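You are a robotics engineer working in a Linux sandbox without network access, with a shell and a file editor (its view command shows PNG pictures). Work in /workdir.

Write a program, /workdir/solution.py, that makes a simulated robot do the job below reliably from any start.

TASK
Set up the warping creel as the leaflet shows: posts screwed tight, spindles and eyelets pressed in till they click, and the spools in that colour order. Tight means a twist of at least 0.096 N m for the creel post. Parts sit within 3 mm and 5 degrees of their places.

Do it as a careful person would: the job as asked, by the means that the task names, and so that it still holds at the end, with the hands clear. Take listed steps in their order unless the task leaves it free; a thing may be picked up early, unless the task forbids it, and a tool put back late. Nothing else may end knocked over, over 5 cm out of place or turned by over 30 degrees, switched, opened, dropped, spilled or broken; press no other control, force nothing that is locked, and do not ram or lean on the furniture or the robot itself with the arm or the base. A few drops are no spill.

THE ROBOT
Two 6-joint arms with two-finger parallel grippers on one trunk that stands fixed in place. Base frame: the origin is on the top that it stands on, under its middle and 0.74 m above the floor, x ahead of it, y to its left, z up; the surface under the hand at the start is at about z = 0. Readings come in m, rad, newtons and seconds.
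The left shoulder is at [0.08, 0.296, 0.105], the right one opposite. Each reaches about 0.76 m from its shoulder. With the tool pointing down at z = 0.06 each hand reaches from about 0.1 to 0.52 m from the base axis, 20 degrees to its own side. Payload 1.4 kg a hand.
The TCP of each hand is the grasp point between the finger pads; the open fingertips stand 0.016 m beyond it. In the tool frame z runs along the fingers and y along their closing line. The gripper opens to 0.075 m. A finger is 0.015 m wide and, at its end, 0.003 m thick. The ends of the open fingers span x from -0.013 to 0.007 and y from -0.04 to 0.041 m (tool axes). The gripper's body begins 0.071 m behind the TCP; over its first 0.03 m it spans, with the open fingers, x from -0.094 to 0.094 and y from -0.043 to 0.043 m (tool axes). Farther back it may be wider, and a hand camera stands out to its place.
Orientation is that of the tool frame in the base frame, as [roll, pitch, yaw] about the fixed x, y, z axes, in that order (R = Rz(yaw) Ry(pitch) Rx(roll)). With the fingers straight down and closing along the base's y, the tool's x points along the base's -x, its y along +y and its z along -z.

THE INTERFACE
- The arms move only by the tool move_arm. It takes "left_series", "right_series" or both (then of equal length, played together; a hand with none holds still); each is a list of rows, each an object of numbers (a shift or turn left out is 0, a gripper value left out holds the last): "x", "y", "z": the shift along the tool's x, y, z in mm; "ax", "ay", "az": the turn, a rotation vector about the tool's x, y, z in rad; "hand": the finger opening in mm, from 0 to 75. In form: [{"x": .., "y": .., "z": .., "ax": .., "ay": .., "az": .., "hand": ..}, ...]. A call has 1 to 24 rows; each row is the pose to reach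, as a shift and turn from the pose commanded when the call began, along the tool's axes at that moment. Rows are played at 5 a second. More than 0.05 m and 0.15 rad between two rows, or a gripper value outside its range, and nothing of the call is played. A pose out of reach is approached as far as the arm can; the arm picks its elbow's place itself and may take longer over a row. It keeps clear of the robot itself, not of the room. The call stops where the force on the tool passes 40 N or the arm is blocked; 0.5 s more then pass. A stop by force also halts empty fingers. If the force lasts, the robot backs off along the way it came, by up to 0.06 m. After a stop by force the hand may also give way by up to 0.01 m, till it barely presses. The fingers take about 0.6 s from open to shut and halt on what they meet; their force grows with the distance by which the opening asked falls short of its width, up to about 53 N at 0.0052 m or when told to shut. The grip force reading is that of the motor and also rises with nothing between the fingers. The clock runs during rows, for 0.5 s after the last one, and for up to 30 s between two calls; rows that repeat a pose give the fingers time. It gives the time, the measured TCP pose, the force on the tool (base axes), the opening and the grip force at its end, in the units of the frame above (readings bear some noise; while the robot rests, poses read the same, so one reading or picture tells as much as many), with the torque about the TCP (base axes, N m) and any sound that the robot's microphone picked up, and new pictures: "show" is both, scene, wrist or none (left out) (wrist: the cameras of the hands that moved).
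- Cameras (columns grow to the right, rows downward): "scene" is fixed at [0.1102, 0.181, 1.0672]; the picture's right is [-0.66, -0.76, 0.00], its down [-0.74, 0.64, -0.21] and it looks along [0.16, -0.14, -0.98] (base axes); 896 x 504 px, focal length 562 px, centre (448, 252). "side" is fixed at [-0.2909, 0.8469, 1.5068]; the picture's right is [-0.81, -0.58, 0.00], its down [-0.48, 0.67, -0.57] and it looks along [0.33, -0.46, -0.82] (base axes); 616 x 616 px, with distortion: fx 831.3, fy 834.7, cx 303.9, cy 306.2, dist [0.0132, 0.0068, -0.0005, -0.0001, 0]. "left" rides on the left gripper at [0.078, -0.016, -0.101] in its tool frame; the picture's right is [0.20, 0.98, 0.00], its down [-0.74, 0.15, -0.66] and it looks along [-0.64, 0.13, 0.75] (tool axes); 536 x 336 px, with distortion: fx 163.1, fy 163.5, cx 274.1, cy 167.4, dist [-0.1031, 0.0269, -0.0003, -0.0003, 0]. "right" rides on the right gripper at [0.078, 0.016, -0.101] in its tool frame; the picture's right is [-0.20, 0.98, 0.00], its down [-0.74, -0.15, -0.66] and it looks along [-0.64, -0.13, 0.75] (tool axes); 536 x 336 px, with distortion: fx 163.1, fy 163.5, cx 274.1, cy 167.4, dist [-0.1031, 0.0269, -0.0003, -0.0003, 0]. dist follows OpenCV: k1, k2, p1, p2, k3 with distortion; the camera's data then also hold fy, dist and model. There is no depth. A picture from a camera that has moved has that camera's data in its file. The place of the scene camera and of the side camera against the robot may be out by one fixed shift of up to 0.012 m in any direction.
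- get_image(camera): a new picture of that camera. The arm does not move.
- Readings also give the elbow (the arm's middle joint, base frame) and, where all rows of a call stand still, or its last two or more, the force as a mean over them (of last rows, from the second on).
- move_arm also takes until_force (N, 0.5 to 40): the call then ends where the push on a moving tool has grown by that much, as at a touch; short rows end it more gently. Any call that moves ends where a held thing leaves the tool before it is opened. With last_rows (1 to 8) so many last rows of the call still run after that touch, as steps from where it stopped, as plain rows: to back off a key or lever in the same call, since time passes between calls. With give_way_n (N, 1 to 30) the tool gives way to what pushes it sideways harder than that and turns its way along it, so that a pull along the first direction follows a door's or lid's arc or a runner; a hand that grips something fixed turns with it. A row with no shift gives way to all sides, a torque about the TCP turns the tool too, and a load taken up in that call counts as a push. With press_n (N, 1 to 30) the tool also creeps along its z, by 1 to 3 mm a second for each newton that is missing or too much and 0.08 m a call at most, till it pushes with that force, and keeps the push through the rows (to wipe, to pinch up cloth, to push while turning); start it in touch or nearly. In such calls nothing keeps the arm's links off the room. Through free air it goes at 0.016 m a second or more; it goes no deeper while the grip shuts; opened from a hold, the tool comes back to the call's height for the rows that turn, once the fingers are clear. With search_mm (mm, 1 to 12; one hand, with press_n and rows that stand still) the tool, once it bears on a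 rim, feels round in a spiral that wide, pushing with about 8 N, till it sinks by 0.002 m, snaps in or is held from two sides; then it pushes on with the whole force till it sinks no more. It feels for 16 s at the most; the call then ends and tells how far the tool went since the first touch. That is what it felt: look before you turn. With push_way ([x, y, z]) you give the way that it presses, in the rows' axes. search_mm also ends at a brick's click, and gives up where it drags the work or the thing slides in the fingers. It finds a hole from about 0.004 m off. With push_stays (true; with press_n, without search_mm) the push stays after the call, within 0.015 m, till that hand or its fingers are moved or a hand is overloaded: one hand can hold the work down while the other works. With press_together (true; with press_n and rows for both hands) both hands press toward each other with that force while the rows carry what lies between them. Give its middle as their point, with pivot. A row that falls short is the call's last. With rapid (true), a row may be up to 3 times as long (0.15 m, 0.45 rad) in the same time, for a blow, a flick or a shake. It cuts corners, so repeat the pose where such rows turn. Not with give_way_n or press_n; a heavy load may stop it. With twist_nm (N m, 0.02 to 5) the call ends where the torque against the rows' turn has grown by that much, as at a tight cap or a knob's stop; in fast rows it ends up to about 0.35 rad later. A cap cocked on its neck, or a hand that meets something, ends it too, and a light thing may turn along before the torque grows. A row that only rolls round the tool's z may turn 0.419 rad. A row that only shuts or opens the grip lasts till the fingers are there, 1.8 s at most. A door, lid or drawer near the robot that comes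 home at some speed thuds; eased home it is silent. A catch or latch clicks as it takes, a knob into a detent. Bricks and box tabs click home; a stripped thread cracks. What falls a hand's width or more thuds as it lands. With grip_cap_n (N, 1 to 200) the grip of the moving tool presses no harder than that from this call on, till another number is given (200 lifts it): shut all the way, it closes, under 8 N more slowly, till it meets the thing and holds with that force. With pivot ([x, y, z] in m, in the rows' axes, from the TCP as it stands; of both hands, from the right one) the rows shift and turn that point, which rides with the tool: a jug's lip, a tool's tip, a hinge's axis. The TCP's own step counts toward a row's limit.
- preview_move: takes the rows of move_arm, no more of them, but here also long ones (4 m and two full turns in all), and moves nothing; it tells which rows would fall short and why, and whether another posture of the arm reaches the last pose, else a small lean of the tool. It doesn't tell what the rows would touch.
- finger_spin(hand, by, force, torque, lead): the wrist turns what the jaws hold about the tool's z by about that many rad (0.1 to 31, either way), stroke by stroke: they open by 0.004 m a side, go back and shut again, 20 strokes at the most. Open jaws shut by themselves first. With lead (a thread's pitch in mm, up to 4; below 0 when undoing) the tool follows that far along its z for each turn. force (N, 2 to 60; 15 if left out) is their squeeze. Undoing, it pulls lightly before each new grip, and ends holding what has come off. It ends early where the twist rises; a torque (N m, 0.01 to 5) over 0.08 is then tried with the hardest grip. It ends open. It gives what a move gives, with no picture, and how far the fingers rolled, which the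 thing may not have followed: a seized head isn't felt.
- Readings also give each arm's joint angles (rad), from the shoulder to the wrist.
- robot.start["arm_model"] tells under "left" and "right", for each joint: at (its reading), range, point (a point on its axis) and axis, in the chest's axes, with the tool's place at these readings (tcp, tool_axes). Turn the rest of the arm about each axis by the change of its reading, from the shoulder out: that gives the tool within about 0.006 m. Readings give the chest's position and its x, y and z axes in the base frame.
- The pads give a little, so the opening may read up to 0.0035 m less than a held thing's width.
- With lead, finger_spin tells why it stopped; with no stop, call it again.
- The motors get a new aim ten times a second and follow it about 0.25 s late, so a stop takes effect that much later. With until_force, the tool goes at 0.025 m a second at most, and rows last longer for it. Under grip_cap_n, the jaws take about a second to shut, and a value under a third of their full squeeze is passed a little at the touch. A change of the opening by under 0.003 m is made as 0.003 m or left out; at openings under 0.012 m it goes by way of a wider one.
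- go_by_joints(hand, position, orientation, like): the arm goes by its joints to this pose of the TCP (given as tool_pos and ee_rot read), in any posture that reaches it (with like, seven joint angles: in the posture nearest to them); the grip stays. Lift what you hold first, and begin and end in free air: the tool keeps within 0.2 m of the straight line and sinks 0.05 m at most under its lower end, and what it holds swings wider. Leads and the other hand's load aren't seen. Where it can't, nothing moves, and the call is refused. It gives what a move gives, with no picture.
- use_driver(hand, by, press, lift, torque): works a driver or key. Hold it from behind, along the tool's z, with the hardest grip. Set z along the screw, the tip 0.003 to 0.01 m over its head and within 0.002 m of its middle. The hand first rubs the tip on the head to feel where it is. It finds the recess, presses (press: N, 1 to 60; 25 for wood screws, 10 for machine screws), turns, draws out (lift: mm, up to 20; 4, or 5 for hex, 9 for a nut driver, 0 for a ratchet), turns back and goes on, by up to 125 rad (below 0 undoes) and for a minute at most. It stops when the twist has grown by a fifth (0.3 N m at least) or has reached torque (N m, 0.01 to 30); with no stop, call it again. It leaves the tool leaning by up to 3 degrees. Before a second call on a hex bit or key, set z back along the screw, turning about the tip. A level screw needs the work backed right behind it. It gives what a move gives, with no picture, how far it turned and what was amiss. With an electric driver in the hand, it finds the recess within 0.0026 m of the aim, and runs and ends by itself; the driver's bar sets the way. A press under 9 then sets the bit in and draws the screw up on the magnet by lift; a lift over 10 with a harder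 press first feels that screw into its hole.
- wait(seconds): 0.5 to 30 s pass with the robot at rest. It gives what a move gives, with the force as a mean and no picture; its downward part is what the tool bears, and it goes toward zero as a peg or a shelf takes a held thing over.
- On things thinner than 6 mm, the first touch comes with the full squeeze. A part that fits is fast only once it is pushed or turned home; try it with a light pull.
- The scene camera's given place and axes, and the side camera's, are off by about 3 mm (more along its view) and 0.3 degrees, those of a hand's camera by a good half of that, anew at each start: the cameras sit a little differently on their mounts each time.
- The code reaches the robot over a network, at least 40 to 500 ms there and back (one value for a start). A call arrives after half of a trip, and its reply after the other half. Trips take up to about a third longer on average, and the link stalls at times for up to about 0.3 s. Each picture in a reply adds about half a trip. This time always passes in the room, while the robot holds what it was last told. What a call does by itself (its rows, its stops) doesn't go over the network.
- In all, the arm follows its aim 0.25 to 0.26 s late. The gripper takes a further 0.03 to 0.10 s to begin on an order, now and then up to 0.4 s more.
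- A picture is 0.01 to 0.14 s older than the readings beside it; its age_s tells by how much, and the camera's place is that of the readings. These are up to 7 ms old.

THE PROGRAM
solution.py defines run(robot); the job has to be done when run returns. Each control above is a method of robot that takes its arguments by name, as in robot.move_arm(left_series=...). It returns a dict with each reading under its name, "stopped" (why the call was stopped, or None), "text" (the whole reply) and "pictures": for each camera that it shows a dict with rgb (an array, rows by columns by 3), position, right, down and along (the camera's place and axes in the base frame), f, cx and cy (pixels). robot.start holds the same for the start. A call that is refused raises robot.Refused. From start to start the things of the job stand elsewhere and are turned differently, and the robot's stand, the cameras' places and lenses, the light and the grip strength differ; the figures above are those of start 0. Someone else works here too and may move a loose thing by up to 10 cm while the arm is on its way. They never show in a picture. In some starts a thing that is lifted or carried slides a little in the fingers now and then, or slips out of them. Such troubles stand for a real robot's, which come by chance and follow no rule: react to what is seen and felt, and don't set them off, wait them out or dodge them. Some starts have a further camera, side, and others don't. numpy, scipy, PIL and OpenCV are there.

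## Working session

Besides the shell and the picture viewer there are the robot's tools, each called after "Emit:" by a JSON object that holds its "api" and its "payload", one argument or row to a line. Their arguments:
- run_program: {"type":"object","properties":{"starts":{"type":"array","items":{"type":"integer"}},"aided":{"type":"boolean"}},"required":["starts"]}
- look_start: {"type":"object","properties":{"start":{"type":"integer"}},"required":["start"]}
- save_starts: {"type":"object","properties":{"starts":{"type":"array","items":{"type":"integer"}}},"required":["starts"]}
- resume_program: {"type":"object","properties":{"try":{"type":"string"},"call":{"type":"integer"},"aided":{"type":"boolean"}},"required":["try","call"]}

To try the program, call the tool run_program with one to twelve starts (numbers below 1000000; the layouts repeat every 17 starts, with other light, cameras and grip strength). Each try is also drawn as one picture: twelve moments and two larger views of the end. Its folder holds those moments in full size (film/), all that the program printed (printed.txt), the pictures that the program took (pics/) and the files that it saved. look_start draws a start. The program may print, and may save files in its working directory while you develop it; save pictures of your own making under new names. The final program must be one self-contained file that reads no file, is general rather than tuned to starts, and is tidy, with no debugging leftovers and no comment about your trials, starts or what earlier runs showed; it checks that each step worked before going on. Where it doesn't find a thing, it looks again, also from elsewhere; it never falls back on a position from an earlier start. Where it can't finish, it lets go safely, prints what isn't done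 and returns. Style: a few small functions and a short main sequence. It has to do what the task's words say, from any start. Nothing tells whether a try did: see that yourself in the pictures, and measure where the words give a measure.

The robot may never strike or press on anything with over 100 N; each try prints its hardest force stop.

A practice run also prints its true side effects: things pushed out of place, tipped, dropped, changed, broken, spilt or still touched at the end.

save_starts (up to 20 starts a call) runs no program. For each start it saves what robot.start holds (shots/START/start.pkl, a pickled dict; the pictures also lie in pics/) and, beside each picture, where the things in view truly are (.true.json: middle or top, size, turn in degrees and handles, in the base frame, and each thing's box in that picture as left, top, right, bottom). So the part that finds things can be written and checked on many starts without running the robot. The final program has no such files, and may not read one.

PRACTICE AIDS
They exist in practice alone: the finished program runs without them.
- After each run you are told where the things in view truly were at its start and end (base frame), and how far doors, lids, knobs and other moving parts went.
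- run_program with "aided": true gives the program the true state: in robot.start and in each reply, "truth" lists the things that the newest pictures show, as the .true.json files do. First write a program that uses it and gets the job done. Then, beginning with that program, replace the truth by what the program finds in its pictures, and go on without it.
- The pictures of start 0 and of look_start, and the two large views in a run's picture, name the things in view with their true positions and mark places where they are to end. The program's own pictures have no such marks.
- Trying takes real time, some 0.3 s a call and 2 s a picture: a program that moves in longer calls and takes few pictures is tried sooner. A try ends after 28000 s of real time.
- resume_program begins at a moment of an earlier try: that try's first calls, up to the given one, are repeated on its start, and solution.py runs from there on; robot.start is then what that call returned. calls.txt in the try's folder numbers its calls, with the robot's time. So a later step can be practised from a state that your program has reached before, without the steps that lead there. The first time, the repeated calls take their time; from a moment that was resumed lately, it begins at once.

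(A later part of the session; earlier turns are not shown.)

```bash
cd /workdir; cat src/h_skill.py src/i_main.py
```

```text
from g_look import *

# ---------------------------------------------------------------- handling the parts

NEAR = 5 * MM
TURNING_GRIP, TIGHT, PUSHES = 28, 0.11, (8, 14, 19, 24, 28, 32, 35)


class Seat:
    """The place of a part on the part in another seat."""

    def __init__(self, kind, on, place, turn=0.0, part=None):
        self.kind, self.on, self.local, self.part, self.done = kind, on, pose(place, Z * turn), part, False

    def at(self, height=0.0):
        return self.on.part.pose @ self.local @ pose(Z * height)


def has_hold(arm, grip):
    """Whether the fingers stand as far apart as they do with this grip."""
    return abs(arm.opening - grip.width + 1.3 * MM) < 2.7 * MM


def loosen(arm, share=1.0):
    """Allow that the held thing may have slid between the pads."""
    arm.world.doubt(arm.held, share * SLIDE, arm.hand.pose)


def jog(fixture, size):
    """Allow that a fixture may have been pushed by about size mm."""
    fixture.world.forget(fixture, 1, size * spread(1, 1, 0, 0, 0, 0.3))


def reach_for(shop, thing, grasp):
    """Put the open fingers round a thing, drawing back for another try if they come to rest beside the mark."""
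    arm, drift = turn_of(grasp.arm), np.zeros(3)
    start = stand_off(arm, thing.pose @ grasp.turn @ grasp.hold, grasp.opening)
    need(set_opening(arm, grasp.opening) and travel(arm, arm.posture(start)), 'there is no way to the ' + thing.kind)
    for attempt in range(3):
        shop.look(arm)
        need(min(other.trust for other in shop.loose()) > LOST, 'things have moved')
        mark = thing.pose @ grasp.turn @ grasp.hold
        need(arm.move(pose(-drift) @ mark, 7 * MM), 'the hand stopped short of the ' + thing.kind)
        miss = (arm.hand.pose - mark)[:3, 3]
        log('   reached', miss / MM, arm.force)
        if norm(miss) < (3.5 + attempt) * MM and miss[2] < 3.5 * MM:
            return
        drift = np.clip(drift + 0.6 * miss, -4 * MM, 4 * MM)
        arm.move(start)
    raise Snag('the fingers do not get round the ' + thing.kind)


def take(shop, thing, grasp):
    """Pick a thing up and lift it clear."""
    arm, thing.grip = grasp.arm, grasp.grip
    reach_for(shop, thing, grasp)
    arm.grip(0, grasp.grip.force)
    hand = arm.hand.pose
    miss = twist(inv(hand) @ thing.pose @ grasp.turn @ grasp.hold)
    log('   gripped %.1f' % (arm.opening / MM), miss / spread(*[1] * 6))
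    for kind in FIXTURES[1:]:
        jog(shop[kind], 0.3)
    need(has_hold(arm, thing.grip), 'the fingers missed the ' + thing.kind)
    thing.place(hand @ pose(miss[:3] * (X + Z), miss[3:] * Y) @ inv(grasp.hold), spread(1.2, 0.4, 1.2, 0.5, 3, 0.5), arm.hand, hand)
    arm.held = thing
    need(arm.move(pose(Z * LIFT) @ hand, 5 * MM) and has_hold(arm, thing.grip), 'the %s did not come up' % thing.kind)
    shop.look(arm)


def let_go(arm, where, sigma, parent=None):
    """Open the fingers, with the thing coming to rest at a pose, and draw the hand back."""
    thing = arm.held
    arm.grip(thing.grip.width + 0.7 * thing.grip.spare)
    arm.held = None
    thing.place(where, sigma, parent)
    arm.world.look(arm)
    arm.move(stand_off(arm, arm.hand.pose, arm.opening), 7 * MM)


def put_down(shop, arm, places):
    """Put the held thing down at the easiest of these resting places."""
    thing = arm.held
    merit, turns = rate_at_rest(arm, thing, thing.grip, places, inv(thing.local)[None], least=-2 * MM)
    i = (merit[:, 0] - 5 * norm(places[:, :3, 3] - thing.pose[:3, 3], axis=1)).argmax()
    place = places[i] @ turns[i, 0]
    need(np.isfinite(merit[i, 0]) and travel(arm, arm.posture(pose(Z * 0.02) @ place @ inv(thing.local))),
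         'there is no way to put the %s down' % thing.kind)
    shop.look(arm)
    need(arm.move(place @ inv(thing.local), 5 * MM), 'the %s was not put down' % thing.kind)
    let_go(arm, pose(thing.pose[:3, 3] * [1, 1, 0] - place[:3, 3] * [1, 1, 0]) @ place, spread(2, 2, 2, 2, 2, 2))


class Fitting:
    """Guides the part in an arm's fingers into its seat, while the other hand's camera watches from the side."""

    def __init__(self, arm, seat):
        self.arm, self.seat, self.part, self.grip, self.shop = arm, seat, arm.held, arm.held.grip, arm.world
        merit, turns = rate_at_seat(arm, self.part, seat, inv(self.part.local)[None], least=-2 * MM)
        need(np.isfinite(merit[0]), 'the %s is held awry' % seat.kind)
        self.turn, tips = turns[0], np.outer(POST_ROW, X) if seat.kind == 'rail' else [Z * self.part.shape.bounds[0, 2]]
        self.tips = np.array(sorted(tips, key=lambda tip: norm(apply(self.part.local, tip))))
        self.aims = np.tile(Z * (self.grip.entry + HOVER), (len(tips), 1))
        self.misses = [[] for _ in tips]

    def homes(self):
        return apply(self.seat.at() @ self.turn, self.tips)

    def offsets(self):
        """Where each tip of the part is against its home."""
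        return apply(self.part.pose, self.tips) - self.homes()

    def drifts(self):
        """How far each tip is wont to end beside its aim."""
        return np.array([sum(misses, np.zeros(3)) / (len(misses) + 0.5) for misses in self.misses])

    def tool(self):
        """The tool pose that puts the tips at their aims."""
        centre, aims = self.homes().mean(0), self.aims - self.drifts()
        levers = self.homes() - centre
        turn = np.cross(levers, aims).sum(0) / (np.square(levers).sum() + 1e-9)
        return pose(centre + aims.mean(0), turn) @ pose(-centre) @ self.seat.at() @ self.turn @ inv(self.part.local)

    def check(self, moved):
        need(moved and has_hold(self.arm, self.grip), 'the %s met something' % self.seat.kind)

    def go(self, k, height, step):
        self.aims[k, 2] = height
        self.check(self.arm.move(self.tool(), step))

    def look(self, share):
        loosen(self.arm, share)
        views = [self.shop.look(arm) for arm in self.shop.arms]
        if share == 1 and self.seat.kind in ('post', 'spindle'):
            slide_into_place(self.part, views)
        need(self.part.trust > LOST, 'the %s is not to be seen in the hand' % self.seat.kind)

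    def approach(self, k, aside):
        """Bring a tip to a point just over its hole."""
        self.aims[k] = Z * (self.grip.entry + NEAR) + aside
        for _ in range(4):
            if norm((self.offsets() - self.aims)[k] * [1, 1, 0.3]) < 1.2 * MM:
                return
            self.check(self.arm.move(self.tool(), 3 * MM) if k else self.arm.creep(self.tool()))
            log('     near', self.offsets()[k] / MM)
            self.misses[k].append((self.offsets() - self.aims + self.drifts())[k].clip(-5 * MM, 5 * MM))

    def sinks(self, k):
        """Lower a tip into its hole; tells whether it went along, by the arm's readings and then by the pictures."""
        for depth in (5 * MM, min(self.grip.entry - self.grip.release + MM, 11 * MM)):
            self.go(k, self.grip.entry - depth, 3 * MM)
            log('     sink %.0f' % (depth / MM), self.offsets()[k] / MM, self.arm.force)
            if self.offsets()[k, 2] > self.grip.entry - 0.55 * depth:
                return False
        self.look(0.3)
        log('     seen', self.offsets()[k] / MM)
        return self.offsets()[k, 2] < self.grip.entry - 0.5 * depth and norm(self.offsets()[k, :2]) < 4 * MM

    def enter(self, k):
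        """Get one tip into its hole, trying again a little aside while it lands on the rim."""
        entry, other = self.grip.entry, self.arm.other
        any(travel(other, q) for distance in (0.2, 0.26, 0.33, 0.4) for q in
            viewpoints(other, self.homes()[k] + entry * Z, distance, [self.arm.camera.pose[:3, 3]], 0.5)[:2])
        for attempt in range(13):
            self.look(0.3 if attempt % 3 else 1)
            log('   hover', k, attempt, self.offsets()[k] / MM, 'in hand', twist(self.part.local) / spread(*[1] * 6))
            self.approach(k, heading(2.4 * attempt) * np.clip(0.35 * (attempt - 3), 0, 2.5) * MM)
            if attempt:
                if self.sinks(k):
                    return
                self.go(k, entry + HOVER, 6 * MM)
                jog(self.shop.base, 0.2)
        raise Snag('the %s does not go in' % self.seat.kind)

    def run(self):
        need(any(travel(self.arm, self.arm.posture(pose(Z * more) @ self.tool())) for more in (0.01, 0)),
             'there is no way to the seat of the ' + self.seat.kind)
        for k in range(len(self.tips)):
            self.enter(k)
        if self.offsets()[:, 2].max() > self.grip.release + 0.02:
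            park(self.arm.other)
        self.go(slice(None), self.grip.release - MM, 5 * MM)
        log('   down', self.offsets().ravel() / MM, self.arm.force)
        need((self.offsets()[:, 2] < self.grip.release + 5 * MM).all(), 'the %s sticks' % self.seat.kind)
        self.seat.part = self.part
        jog(self.shop.base, 0.3)
        let_go(self.arm, self.seat.at(self.grip.release - MM), spread(0.3, 0.3, 2, 0.5, 0.5, 0), self.seat.on.part)
        self.shop.look(self.arm.other)
        log('   seated', twist(inv(self.seat.at()) @ self.part.pose) / spread(*[1] * 6), self.part.trust)
        need(self.part.trust > LOST, 'the %s did not stay in its seat' % self.seat.kind)


def drag(arm, q):
    """Play a stroke; gives the mean torque that the wrist bore in it."""
    torques = []
    for part in np.array_split(q[1:], 2):
        need(arm.play(part, rest=0) or 'left the tool' in arm.reply['text'], 'the post could not be turned')
        torques += [STIFFNESS[5] * arm.strain[5], arm.reply[arm.side + '_wrist_torque'][2]]
    return np.mean(torques)


def screw(shop, seat):
    """Turn a post stroke by stroke till the fingers, with a squeeze that twists well enough, twice slip on it."""
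    post = seat.part
    arm, hold = turning_hold(post)
    q = stroke(turn_of(arm), post, hold)
    need(len(q) > 6 and set_opening(arm, 0.04) and travel(arm, arm.posture(stand_off(arm, arm.tool(q[0]), 0.04))),
         'there is no way to turn the post')
    shop.look(arm)
    need(post.trust > LOST and arm.move(arm.tool(stroke(arm, post, hold)[0]), 7 * MM), 'the post is not within reach')
    turned, slips = 0, 0
    while slips < 2 and turned < 7:
        q = stroke(arm, post, hold)
        need(arm.play(q[:1]) and arm.grip(0, TURNING_GRIP) and has_hold(arm, post.grip), 'the fingers missed the post')
        torque = drag(arm, q)
        arm.grip(0.036)
        torque += drag(arm, q[::-1])
        turned, slips = turned + (len(q) - 1) * 6.5 / 360, (slips + 1) * (torque > TIGHT)
        jog(shop.base, 2.5 if slips else 0.5)
        shop.forget(post, 1, spread(0, 0, 0.6, 0, 0, 0))
        shop.look(arm)
        log('   stroke %.2f torque %.2f' % (turned, torque), twist(inv(seat.at()) @ post.pose) / spread(*[1] * 6))
    arm.move(stand_off(arm, arm.hand.pose, arm.opening), 7 * MM)
    need(slips == 2 and (inv(seat.at()) @ post.pose)[2, 3] < 1.5 * MM, 'the post does not tighten')


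def press(shop, seat):
    """Bear down on a part with the shut fingertips, ever harder, till it clicks."""
    part = seat.part
    top = Z * part.shape.bounds[1, 2]
    options = sorted((option for arm in shop.arms for option in push_poses(arm, apply(part.pose, top))), key=lambda o: o[0])
    for _, arm, tool in options[:5]:
        if set_opening(turn_of(arm), 0) and travel(arm, arm.posture(pose(apply(part.pose, top) + 0.014 * Z) @ tool)):
            break
    else:
        raise Snag('there is no way to press the ' + seat.kind)
    for height in (5 * MM, -2 * MM):
        shop.look(arm)
        need(part.trust > LOST and arm.move(pose(apply(part.pose, top) + height * Z) @ tool, 3 * MM), 'the %s is not within reach' % seat.kind)
    q, clicks = arm.q, arm.clicks
    give = yielding(arm, q, apply(part.pose, top))
    log('   press', arm.side, 'lean %.0f' % (np.arccos(-tool[2, 2]) / DEG), give * 30 / DEG)
    for force in PUSHES:
        if not arm.steer([forward(np.clip(q + force * give, LOW + 0.003, HIGH - 0.003), arm.side)] * 2) or arm.clicks > clicks:
            break
        log('    push', force, arm.force, (arm.q - q) / DEG)
    arm.steer([forward(q + share * force * give, arm.side) for share in (0.6, 0.3, 0, 0)])
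    arm.move(pose(apply(part.pose, top) + 0.014 * Z) @ tool, 5 * MM)
    jog(shop.base, 1)
    shop.look(arm)
    need(arm.clicks > clicks, 'the %s did not click' % seat.kind)


def bring(shop, seat):
    """Fetch a part and set it into its seat; if no one grasp will do for that, put it down in between."""
    for _ in range(4):
        thing = fetch(shop, seat.kind)
        grasp, rest = plan(thing, seat)
        thing.tries += 1
        need(grasp, 'the %s cannot be grasped' % seat.kind)
        log(' ', seat.kind, middle(thing) / MM, grasp.arm.side, 'merit %.1f' % grasp.merit, twist(grasp.hold) / spread(*[1] * 6), 'rest' if rest is not None else '')
        take(shop, thing, grasp)
        if rest is None:
            return Fitting(grasp.arm, seat).run()
        put_down(shop, grasp.arm, rest[None])
        thing.tries = -1
    raise Snag('the %s cannot be brought to its seat' % seat.kind)


def lift_out(arm):
    """Raise the held thing straight up till it is clear of everything, or as far as the arm can."""
    tools = pose(Z * np.arange(0.02, 0.125, 0.01)[:, None]) @ arm.hand.pose
    tools = tools[np.cumprod(joint_room(arm.posture(tools)) > 0.01) > 0]
    if len(tools):
        arm.move(tools[np.minimum(clearance(arm, arm.posture(tools), load=load_of(arm), alone=True), 0.02).argmax()], 5 * MM)


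def free_hands(shop):
    """Get both hands empty and clear of things."""
    for arm in shop.arms:
        thing = arm.held
        if thing and has_hold(arm, thing.grip):
            lift_out(turn_of(arm))
            put_down(shop, arm, resting_places(thing))
        elif thing:
            thing.place(thing.pose, np.zeros(6))
            arm.held, thing.trust = None, 2 * LOST
        if clearance(arm, arm.q[None]) < 0.01:
            arm.grip(min(arm.opening + 0.008, 0.075))
            arm.move(stand_off(arm, arm.hand.pose, arm.opening), 7 * MM)


def mount(shop, seat):
    """Fill a seat and make its part fast, with fresh tries after snags."""
    for attempt in range(6):
        try:
            if attempt:
                free_hands(shop)
                if seat.part and seat.part.trust < LOST:
                    seat.part.place(seat.part.pose, np.zeros(6))
                    seat.part.trust, seat.part = 2 * LOST, None
                catch_up(shop, [])
            if seat.part is None:
                bring(shop, seat)
            if seat.kind in FASTENING:
                FASTENING[seat.kind](shop, seat)
            seat.part.place(seat.at(), spread(0.2, 0.2, 0.3, 0.15, 0.15, 0), seat.on.part)
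            seat.done = True
            return
        except Snag as snag:
            log('SNAG', snag)
            complaint = snag
            for arm in shop.arms:
                arm.shunned.append(arm.q)
    raise complaint


FASTENING = {'post': screw, 'spindle': press, 'eyelet': press}


def seats_of(base, colours):
    """The seats of the creel, in the order of the leaflet."""
    base = Seat('base', None, (0, 0, 0), part=base)
    posts = [Seat('post', base, (0, y, BASE_TOP)) for y in POST_ROW]
    spindles = [Seat('spindle', base, (0, y, BASE_TOP)) for y in ROW]
    spools = [Seat(colour, spindle, (0, 0, 0.005)) for colour, spindle in zip(colours, spindles)]
    rail = Seat('rail', base, (0, 0, BASE_TOP + POST_HEIGHT), 90 * DEG)
    return [*posts, *spindles, *spools, rail, *(Seat('eyelet', rail, (x, 0, RAIL_HEIGHT)) for x in ROW)]


def clear_hands(shop):
    """Put down what is still held and fold both arms away."""
    try:
        free_hands(shop)
    except Snag as snag:
        print('A hand is not free, as %s.' % snag)
    for arm in shop.arms * 2:
        park(arm)
from h_skill import *

# ---------------------------------------------------------------- the job


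def run(robot):
    shop, seats = Shop(robot), []
    try:
        seats = seats_of(shop.base, survey(shop))
        for seat in seats:
            mount(shop, seat)
        print('The creel is set up.')
    except Snag as snag:
        print('Not finished, as %s. Still to be mounted: %s.' % (snag, ', '.join(s.kind for s in seats if not s.done) or 'all parts'))
    finally:
        clear_hands(shop)
```

```bash
cd /workdir; cat src/g_look.py src/e_plan.py
```

```text
from f_grasp import *

# ---------------------------------------------------------------- looking

FIXTURES = ('base', 'spindle board', 'spool board')
PARTS = ('rail', 'post', 'post', *COLOURS, *['spindle'] * 4, *['eyelet'] * 4)
LOST, SLIDE = -4, spread(2.5, 0.1, 2.5, 0.1, 2.5, 0.1)
PARKED = np.array([1, -0.6, 0, 1.4, 0, 0])
# Where the leaflet draws the spools, from left to right, in two of its panels.
DRAWN = np.array([[(0, -0.1256 - 0.0168 * i, 0.203 - 0.0025 * i), (0, -0.0234 - 0.0172 * i, 0.0685 - 0.0023 * i)] for i in range(4)])


class Snag(Exception):
    """A step didn't work out."""


def need(condition, complaint):
    if not condition:
        raise Snag(complaint)


class Shop(World):
    """The robot and the things of the job."""

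    def __init__(self, robot):
        super().__init__()
        self.robot, self.rng, self.bare = robot, np.random.default_rng(0), np.zeros(GRID.shape[:2], bool)
        self.arms = [Arm(self, robot, side) for side in SHOULDER]
        self.scene = Node(self, picture_pose(robot.start['pictures']['scene']), spread(7, 7, 7, 0.3, 0.3, 0.5))
        for kind, place in (('mast', 0 * X), ('unseen', 0 * X), *(('foot', at * [1, 1, 0]) for at in SHOULDER.values())):
            Node(self, pose(place), kind=kind)
        for kind in (*FIXTURES, 'label', 'leaflet', 'wall', *PARTS):
            Node(self, kind=kind)
        self.base = self['base']

    def __getitem__(self, kind):
        return next(node for node in self.nodes if node.kind == kind)

    def missing(self, kind):
        return [node for node in self.nodes if node.kind == kind and not node.known]

    def loose(self, kinds=PARTS):
        return [thing for thing in self.things if thing.kind in kinds and thing.parent is None]

    def suspect(self, thing):
        """Allow that a fixture has been pushed or a held thing has slid a long way; tells whether the thing is such."""
        if thing.kind in FIXTURES:
            self.forget(thing, 1, spread(10, 10, 0, 0, 0, 2.5))
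        holders = [arm for arm in self.arms if arm.held is thing]
        for arm in holders:
            self.forget(arm.hand, 1, 4 * HAND_DOUBT)
            self.doubt(thing, 3 * SLIDE, arm.hand.pose)
        return thing.kind in FIXTURES or bool(holders)

    def look(self, arm=None, picture=None):
        """Take a picture with a hand's camera, else the scene camera, and bring the model into line with it."""
        name = arm.side if arm else 'scene'
        view = View(picture or self.robot.get_image(camera=name)['pictures'][name], arm.camera if arm else self.scene)
        for each in self.arms:
            view.hide(np.c_[each.balls(each.q)])
        things = [thing for thing in self.seen if thing.kind != 'leaflet' or self['unseen'].known]
        view.tally = self.fit(view, things, self.suspect) if things else {}
        if view.fitted:
            self.bare |= bare_table(view)
            for thing, (expected, shown) in view.tally.items():
                thing.trust = min(thing.trust + shown - 0.17 * expected, 2)
        if arm:
            view.camera = None
        return view


def park(arm):
    """Fold the arm up out of the way; tells whether it got there."""
    goal = PARKED * np.r_[np.sign(SHOULDER[arm.side][1]), np.ones(5)]
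    return norm(goal - arm.q) < 0.1 or travel(arm, goal) or travel(arm, goal * np.r_[0, np.ones(5)])


def turn_of(arm):
    """Make room for this arm."""
    park(arm.other)
    return arm


def view_of(shop, point, distance, arm=None, views=()):
    """Views (one or none) of a point by a hand's camera, if possible from another side than these views."""
    arms = [arm] if arm else sorted(shop.arms, key=lambda arm: norm(point - SHOULDER[arm.side]))
    for more, arm in itertools.product((0, 0.05, 0.1, 0.2), arms):
        if norm(point - SHOULDER[arm.side]) < 0.8:
            for q in viewpoints(turn_of(arm), point, distance + more, [view.pose[:3, 3] for view in views])[:2]:
                if travel(arm, q):
                    view = shop.look(arm)
                    return [view] if view.fitted or sum(expected for expected, _ in view.tally.values()) < 30 else []
    return []


def close_views(shop, point):
    """Views of a point from close by and from two sides."""
    views = view_of(shop, point, 0.19)
    return views + view_of(shop, point, 0.19, views=views)


def overview(shop):
    """A view by the scene camera, with both arms out of its way."""
    for arm in shop.arms:
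        park(arm)
    return shop.look()


def middle(thing):
    return apply(thing.pose, thing.shape.bounds.mean(0))


def settle(thing, where, size):
    """Put a thing at rest at a pose that is good to about size mm and degrees."""
    flat = spread(1, 1, 0, 0, 0, 0.4) if thing.shape.boxes else spread(1, 1, 0.2, 0.3, 0.3, 0)
    centre = pose(apply(where, thing.shape.bounds.mean(0)))
    thing.place(where, size * (flat if where[2, 2] > 0.9995 else spread(1, 1, 0.7, 1, 1, 1)), axes=centre)


def slide_into_place(thing, views, flips=(0,)):
    """Slide a long rod along its axis, and with flips turn it end for end, to where the views show it best."""
    def merit(local):
        thing.local = local
        return sum(Edges(thing.world, view, [thing]).tally()[0] @ [-0.2, 1] for view in views)

    start, length = thing.local, thing.shape.bounds[:, 2].sum()
    best = max((start @ pose(Z * (shift * MM + flip * length), X * np.pi * flip) for flip in flips for shift in range(-14, 15)), key=merit)
    log('   slide', twist(inv(start) @ best) / spread(*[1] * 6), merit(best) - merit(start))
    thing.local = best if merit(best) > merit(start) + 3 / len(flips) else start


def locate(shop, kind, views):
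    """Put the missing things of a kind where these views show them; gives the place of a find too faint to count."""
    search = views and shop.missing(kind) and Search(shop, [view.follow() for view in views], kind)
    for thing in shop.missing(kind) if search else []:
        where, expected, shown = search.best()
        log('   locate', kind, where[:3, 3] / MM, where[:3, 2], '%.0f %.2f' % (shown, shown / (expected + 1e-9)))
        if shown < max(0.32 * expected, 12 if kind == 'eyelet' else 20):
            return where[:3, 3] if shown > 0.25 * expected else None
        settle(thing, where, 2)
        for view in views:
            shop.fit(view, [thing])
        if kind == 'post' and thing.pose[2, 2] < 0.9:
            slide_into_place(thing, views, (0, 1))
        settle(thing, thing.pose, 1.2)


def hunt(shop, kind, near, views, enough=1):
    """Look from above, after each faint find, and ever wider round a place, till enough loose things of a kind are known."""
    spiral = (np.clip(near + 0.08 * np.sqrt(i) * heading(2.4 * i), [0.1, -0.55, 0], [0.5, 0.85, 0]) for i in itertools.count())
    hints, later = [], []
    for turn in range(24):
        hint = locate(shop, kind, views + later[-6:])
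        if len(shop.loose([kind])) >= enough:
            return
        if turn % 8 == 0:
            views = [view for view in views if not view.camera] + [overview(shop)]
        elif hint is not None and all(norm(hint - old) > 0.03 for old in hints):
            hints.append(hint)
            later += close_views(shop, hint)
        else:
            later += view_of(shop, next(spiral), 0.24) + view_of(shop, next(spiral), 0.24)
    raise Snag('no %s is to be seen' % kind)


def shades(shop, views, points):
    """The mean colour of each row of points, by the views that show them; NaN if none does."""
    total, count = 0, 0
    for view in views:
        pixels, sight = view.follow().project(points), points - view.pose[:3, 3]
        depth, away = shop.cast(view.pose[:3, 3], unit(sight).reshape(-1, 3))[0].reshape(sight.shape[:2]), norm(sight, axis=2)
        weight = (view.shows(pixels) * (depth > away - 5 * MM) * (view.focal[0] / away) ** 2)[..., None]
        total, count = total + (weight * view.sample(view.balanced(), pixels)).sum(1), count + weight.sum(1)
    return total / np.where(count > 0, count, np.nan)


def find_front(shop, views):
    """Turn the model of the base so that its label lies where the views show it."""
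    label = SHAPES['label'].edges[:, :3] * [0.5, 0.9, 1] + SHAPES['label'].bounds.mean(0) * [0.5, 0, 0]
    front, back = shades(shop, views, apply(shop.base.pose, [label, label * [-1, 1, 1]]))[:, 2]
    log('   front', front, back)
    need(abs(front - back) > 0.2, "the base's label is not to be seen")
    shop.base.place(shop.base.pose @ about_z(np.pi * (back > front)), np.zeros(6))
    shop['label'].place(shop.base.pose, np.zeros(6), shop.base)


def read_leaflet(shop, views):
    """The colours of the spools, from left to right, as the leaflet draws them."""
    points = apply(shop['leaflet'].pose, (DRAWN[:, :, None] + Z * np.array([[-3], [0], [3]]) * MM).reshape(4, -1, 3))
    for _ in range(5):
        tints = chroma(shades(shop, views, points))
        tints -= tints.mean(0)
        fits = sorted((np.sum(unit(tints.ravel()) * TINTS[[COLOUR[name] for name in order]].ravel()), order)
                      for order in itertools.permutations(COLOURS))
        log('   leaflet', fits[-1], fits[-2][0])
        if fits[-1][0] > 1.02 * fits[-2][0] > 1:
            return fits[-1][1]
        views = views + view_of(shop, points.mean((0, 1)), 0.3, views=views)
    raise Snag('the leaflet cannot be read')


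def survey(shop):
    """Find the fixtures and the tall parts from high above; gives the order of the colours."""
    views = [shop.look(picture=shop.robot.start['pictures']['scene'])]
    for arm in shop.arms:
        arm.play(arm.sweep(arm.q, arm.q - [0, 0.55, 0, 0, 0, 0]), rest=0)
    views.append(overview(shop))
    for kind in FIXTURES:
        hunt(shop, kind, np.array([0.3, 0.15, 0]), views)
    shop.forget(shop.base, 0, np.zeros(6))
    for arm in shop.arms[::-1]:
        board = min((middle(shop[kind]) for kind in FIXTURES[1:]), key=lambda at: -at[1] * SHOULDER[arm.side][1])
        for share in (0.55, 0.1, 1.1):
            views += view_of(shop, share * board + (1 - share) * middle(shop.base), 0.36, arm, views[-1:])
    find_front(shop, views)
    for kind in ('leaflet', 'rail', 'post', *COLOURS):
        hunt(shop, kind, home(shop, kind), views, PARTS.count(kind) or 1)
    locate(shop, 'spindle', views)
    sheet = shop['leaflet'].pose
    shop['wall'].place(frame(sheet[:3, 3], sheet[:3, 0], Z), np.zeros(6))
    order = read_leaflet(shop, views)
    shop['unseen'].known = False
    return order


def home(shop, kind):
    """Where things of a kind are first looked for."""
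    if kind == 'leaflet':
        return apply(shop.base.pose, 0.2 * X)
    return middle(shop['spool board' if kind in (*COLOURS, 'eyelet') else 'spindle board'])


def catch_up(shop, views):
    """Find those things again that the pictures no longer show at their places."""
    for thing in shop.loose((*FIXTURES, *PARTS)):
        if thing.trust < LOST:
            log('   lost', thing.kind, thing.trust)
            before, count, thing.known = thing.pose, len(shop.loose([thing.kind])), False
            hunt(shop, thing.kind, before[:3, 3], views, 0 if thing.kind in ('spindle', 'eyelet') else count)
            if thing is shop.base and thing.pose[:3, 0] @ before[:3, 0] < 0:
                settle(thing, thing.pose @ about_z(np.pi), 1.2)


def covered(thing):
    """Whether another loose thing lies on this one."""
    balls = thing.shape.balls
    raised = apply(thing.pose, balls[:, :3]) + Z * np.array([8, 16, 24])[:, None, None] * MM
    return solid_gap([other for other in thing.world.loose() if other is not thing], raised, balls[:, 3]).min() < -2 * MM


def fetch(shop, kind):
    """A loose thing of a kind that lies free, just seen from close by."""
    for _ in range(8):
        if not shop.loose([kind]):
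            lost = shop.missing(kind)[0]
            hunt(shop, kind, middle(lost) if lost.pose[:3, 3].any() else home(shop, kind), [])
        thing = min(shop.loose([kind]), key=lambda thing: (covered(thing), thing.tries))
        spot = middle(thing)
        settle(thing, thing.pose, 2)
        views = close_views(shop, spot)
        if views and (kind in ('spindle', 'eyelet') or thing.pose[2, 2] < 0.9):
            thing.known = False
            locate(shop, kind, views)
        catch_up(shop, views)
        near = [other for other in shop.loose([kind]) if norm(middle(other) - spot) < 0.02]
        if views and near and not covered(near[0]):
            return near[0]
        thing.tries += 1
    raise Snag('no %s can be made out' % kind)
from d_arm import *

# ---------------------------------------------------------------- keeping clear

DOWN = np.diag([-1.0, 1, -1, 1])
TRANSIT = 25 * MM
WEIGHTS = np.array([1, 1, 1, 0.5, 0.5, 0.25])


def ball_gap(a, a_radii, b, b_radii):
    square = (a * a).sum(-1)[..., None] + (b * b).sum(-1)[..., None, :] - 2 * a @ np.swapaxes(b, -1, -2)
    return (np.sqrt(np.maximum(square, 0)) - a_radii[:, None] - b_radii).min((-1, -2))


def solid_gap(things, centres, radii, limit=0.06):
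    """For each set of balls the least gap to the things and the table, up to a limit."""
    gaps = np.minimum(centres[..., 2] - radii, limit)
    reach = np.array([centres.reshape(-1, 3).min(0), centres.reshape(-1, 3).max(0)]) + np.outer([-1, 1], [radii.max() + limit] * 3)
    for thing in things:
        m, (lo, hi) = thing.pose, thing.shape.bounds
        if (np.abs(apply(m, (lo + hi) / 2) - reach.mean(0)) > (np.abs(m[:3, :3]) @ (hi - lo) + reach[1] - reach[0]) / 2).any():
            continue
        local = apply(inv(m), centres)
        near = np.maximum(lo - local, local - hi).max(-1) - radii < gaps
        gaps[near] = np.minimum(gaps[near], thing.shape.distance(local[near]) - np.broadcast_to(radii, near.shape)[near])
    return gaps.min(-1)


def clearance(arm, q, opening=None, ignore=(), load=None, alone=False):
    """Least gap of the arm to anything, at postures q; load is a shape and its pose in the hand."""
    frames, world = arm.frames(q), arm.world
    things = [thing for thing in world.things if thing not in ignore and thing is not arm.held]
    hand = hand_balls(arm.side, arm.opening if opening is None else opening)
    hand[2 * len(FINGER):, 3] += 4 * MM
    if load:
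        balls = load[0].balls
        hand = np.vstack([hand, np.c_[apply(load[1], balls[:, :3]), balls[:, 3]]])
    centres, radii = apply(frames[-1], hand[:, :3]), hand[:, 3]
    links = np.concatenate([apply(frames[i], balls[:, :3]) for i, balls in LINK_BALLS.items()], -2)
    link_radii = np.concatenate([balls[:, 3] for balls in LINK_BALLS.values()])
    outer = (hand[:, 2] > -0.125) & ((np.arange(len(hand)) % 3 == 0) | (radii > 0.015))
    gaps = [solid_gap(things, centres, radii),
            solid_gap([thing for thing in things if thing.kind != 'foot'], links, link_radii + 10 * MM),
            ball_gap(centres[:, outer], radii[outer], links[:, :10], link_radii[:10] + 12 * MM * (np.arange(10) < 4))]
    if not alone:
        gaps.append(ball_gap(np.concatenate([centres[:, outer], links], 1), np.r_[radii[outer], link_radii] + 20 * MM,
                             *(part[::2] for part in arm.other.balls(arm.other.q))))
    return np.min(gaps, 0)


def load_of(arm):
    return arm.held and (arm.held.shape, inv(arm.hand.pose) @ arm.held.pose)


def room(q):
    """Angle left to a joint's limit, a stretched elbow or a wrist near the shoulder's axis; negative beyond them."""
    wrist = (LINKS[1, 0] + LINKS[2, 2] * np.sin(q[..., 1]) + norm(LINKS[3]) * np.sin(q[..., 1] + q[..., 2] + 1.3306)
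             + LINKS[4, 0] * np.cos(q[..., 1:4].sum(-1)))
    return np.fmin(joint_room(q), np.minimum(3 * (wrist - 0.035), q[..., 2] + 1.17))


def usable(q):
    return room(q) > 0.015


def detours(arm, start, goal):
    """Postures that a way from start to goal might pass through."""
    rng, tools = np.random.default_rng(0), []
    for m in (arm.tool(start), arm.tool(goal)):
        inward = unit((SHOULDER[arm.side] - m[:3, 3]) * [1, 1, 0])
        tools += [pose(Z * up + back * inward) @ m for up in (0.04, 0.08, 0.14, 0.2) for back in (0, 0.05)]
        tools += [m @ pose(step) for step in (-0.05 * X, 0.09 * X, -0.05 * Z, -0.09 * Z)]
    return np.vstack([np.clip(arm.posture(np.array(tools)), LOW + 0.05, HIGH - 0.05),
                      [q - up * np.array([0, 1, 0.3, 0, 0, 0]) for q in (start, goal, (start + goal) / 2) for up in (0.15, 0.3, 0.5)],
                      start + rng.uniform(-0.2, 1.2, (60, 6)) * (goal - start) + rng.normal([0, -0.3, -0.2, 0, 0, 0], 0.25, (60, 6))])


def route(arm, goal, margin, slope):
    """Corners of a way through free air to a posture, or None; the gap kept grows by slope from both ends."""
    load, ends = load_of(arm), np.array([arm.q, goal])
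    gaps, places = clearance(arm, ends, load=load), forward(ends, arm.side)

    def free(a, b):
        q = np.linspace(a, b, 3 * len(arm.sweep(a, b)) + 4)
        m = forward(q, arm.side)[:, None]
        away = norm((m - places)[..., :3, 3], axis=-1) + 0.03 * norm((m - places)[..., :3, :3], axis=(-1, -2))
        wanted = np.minimum((gaps - 4 * MM + slope * away).min(1), margin)
        return (usable(q) | (away.min(1) < 0.05)).all() and all(
            (clearance(arm, q[k::3], load=load) >= wanted[k::3]).all() for k in (1, 2, 0))

    if free(*ends):
        return [goal]
    vias = detours(arm, *ends)
    vias = vias[usable(vias)]
    points = np.vstack([ends, vias[clearance(arm, vias, load=load) > 0.6 * margin]])
    length = norm((points[:, None] - points) * WEIGHTS, axis=-1) ** 1.3 + 0.1
    checked = np.eye(len(points), dtype=bool)
    for _ in range(150):
        way, before = [1], dijkstra(length, indices=0, return_predecessors=True)[1]
        while way[0] > 0:
            way.insert(0, before[way[0]])
        if way[0] < 0:
            break
        for a, b in zip(way, way[1:]):
            if not (checked[a, b] or free(points[a], points[b])):
                length[a, b] = length[b, a] = 0
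                break
            checked[a, b] = checked[b, a] = True
        else:
            return list(points[way[1:]])
    return None


def travel(arm, goal):
    """Go through free air to a posture; tells whether the arm got there."""
    if joint_room(goal) <= 0:
        return False
    for margin, slope, step in ((TRANSIT, 0.2, 35 * MM), (0.5 * TRANSIT, 0.06, 18 * MM)):
        corners = route(arm, goal, margin, slope)
        if corners:
            rows = [q for a, b in zip([arm.q] + corners, corners) for q in (*arm.sweep(a, b, step), b)]
            last_leg = goal - [arm.q, *corners][-2]
            if not arm.play(rows):
                return False
            arm.learn(last_leg)
            return True
    return False


def set_opening(arm, opening):
    """Give the empty hand an opening, at a place that has room for it; tells whether it could."""
    if abs(opening - arm.opening) < 2 * MM:
        return True
    places = np.vstack([arm.q, detours(arm, arm.q, arm.q)])
    gaps = np.min([clearance(arm, np.nan_to_num(places), each) for each in np.linspace(arm.opening, opening, 5)], 0)
    return (gaps[0] > 8 * MM or any(travel(arm, q) for q in places[usable(places) & (gaps > 15 * MM)][:3])) and arm.grip(opening, 30)


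def effort(arm, q):
    return norm((q - arm.q) * WEIGHTS, axis=-1)


def viewpoints(arm, target, distance, eyes, slant=0.0):
    """Free postures from which the hand's camera sees a point above its fingers, from another side than the eyes."""
    rng, n = arm.world.rng, 1500
    lean = heading(rng.uniform(0, 2 * np.pi, n)) * (slant + (0.7 - 0.4 * slant) * np.sqrt(rng.uniform(0, 1, n)))[:, None]
    eye = pose(target, lean) @ about_z(rng.uniform(0, 2 * np.pi, n)) @ pose(Z * distance) @ DOWN
    q = arm.posture(eye @ pose((0, 0, 0), rng.normal([-0.4, 0, 0], [0.06, 0.1, 0], (n, 3))) @ inv(arm.camera.local))
    good = np.flatnonzero(room(q) > 0.08)[:120]
    if len(good):
        good = good[clearance(arm, q[good], load=load_of(arm)) > TRANSIT]
    rays, steps = -eye[good, :3, 2], np.linspace(0.025, distance, 14)
    cost = 0.3 * effort(arm, q[good]) + (1 - rays[:, 2]) * (not slant)
    cost += 2 * (arm.world.cast(target + 0.02 * Z * (not slant), rays)[0] < distance)
    cost += 2 * (ball_gap(target + rays[:, None] * steps[:, None], 0.15 * steps, *arm.other.balls(arm.other.q)) < 0)
    for other in eyes:
        cost += 3 * np.maximum(0.45 + slant - norm(np.cross(rays, unit(other - target)), axis=1), 0)
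    return q[good[np.argsort(cost)]]
```

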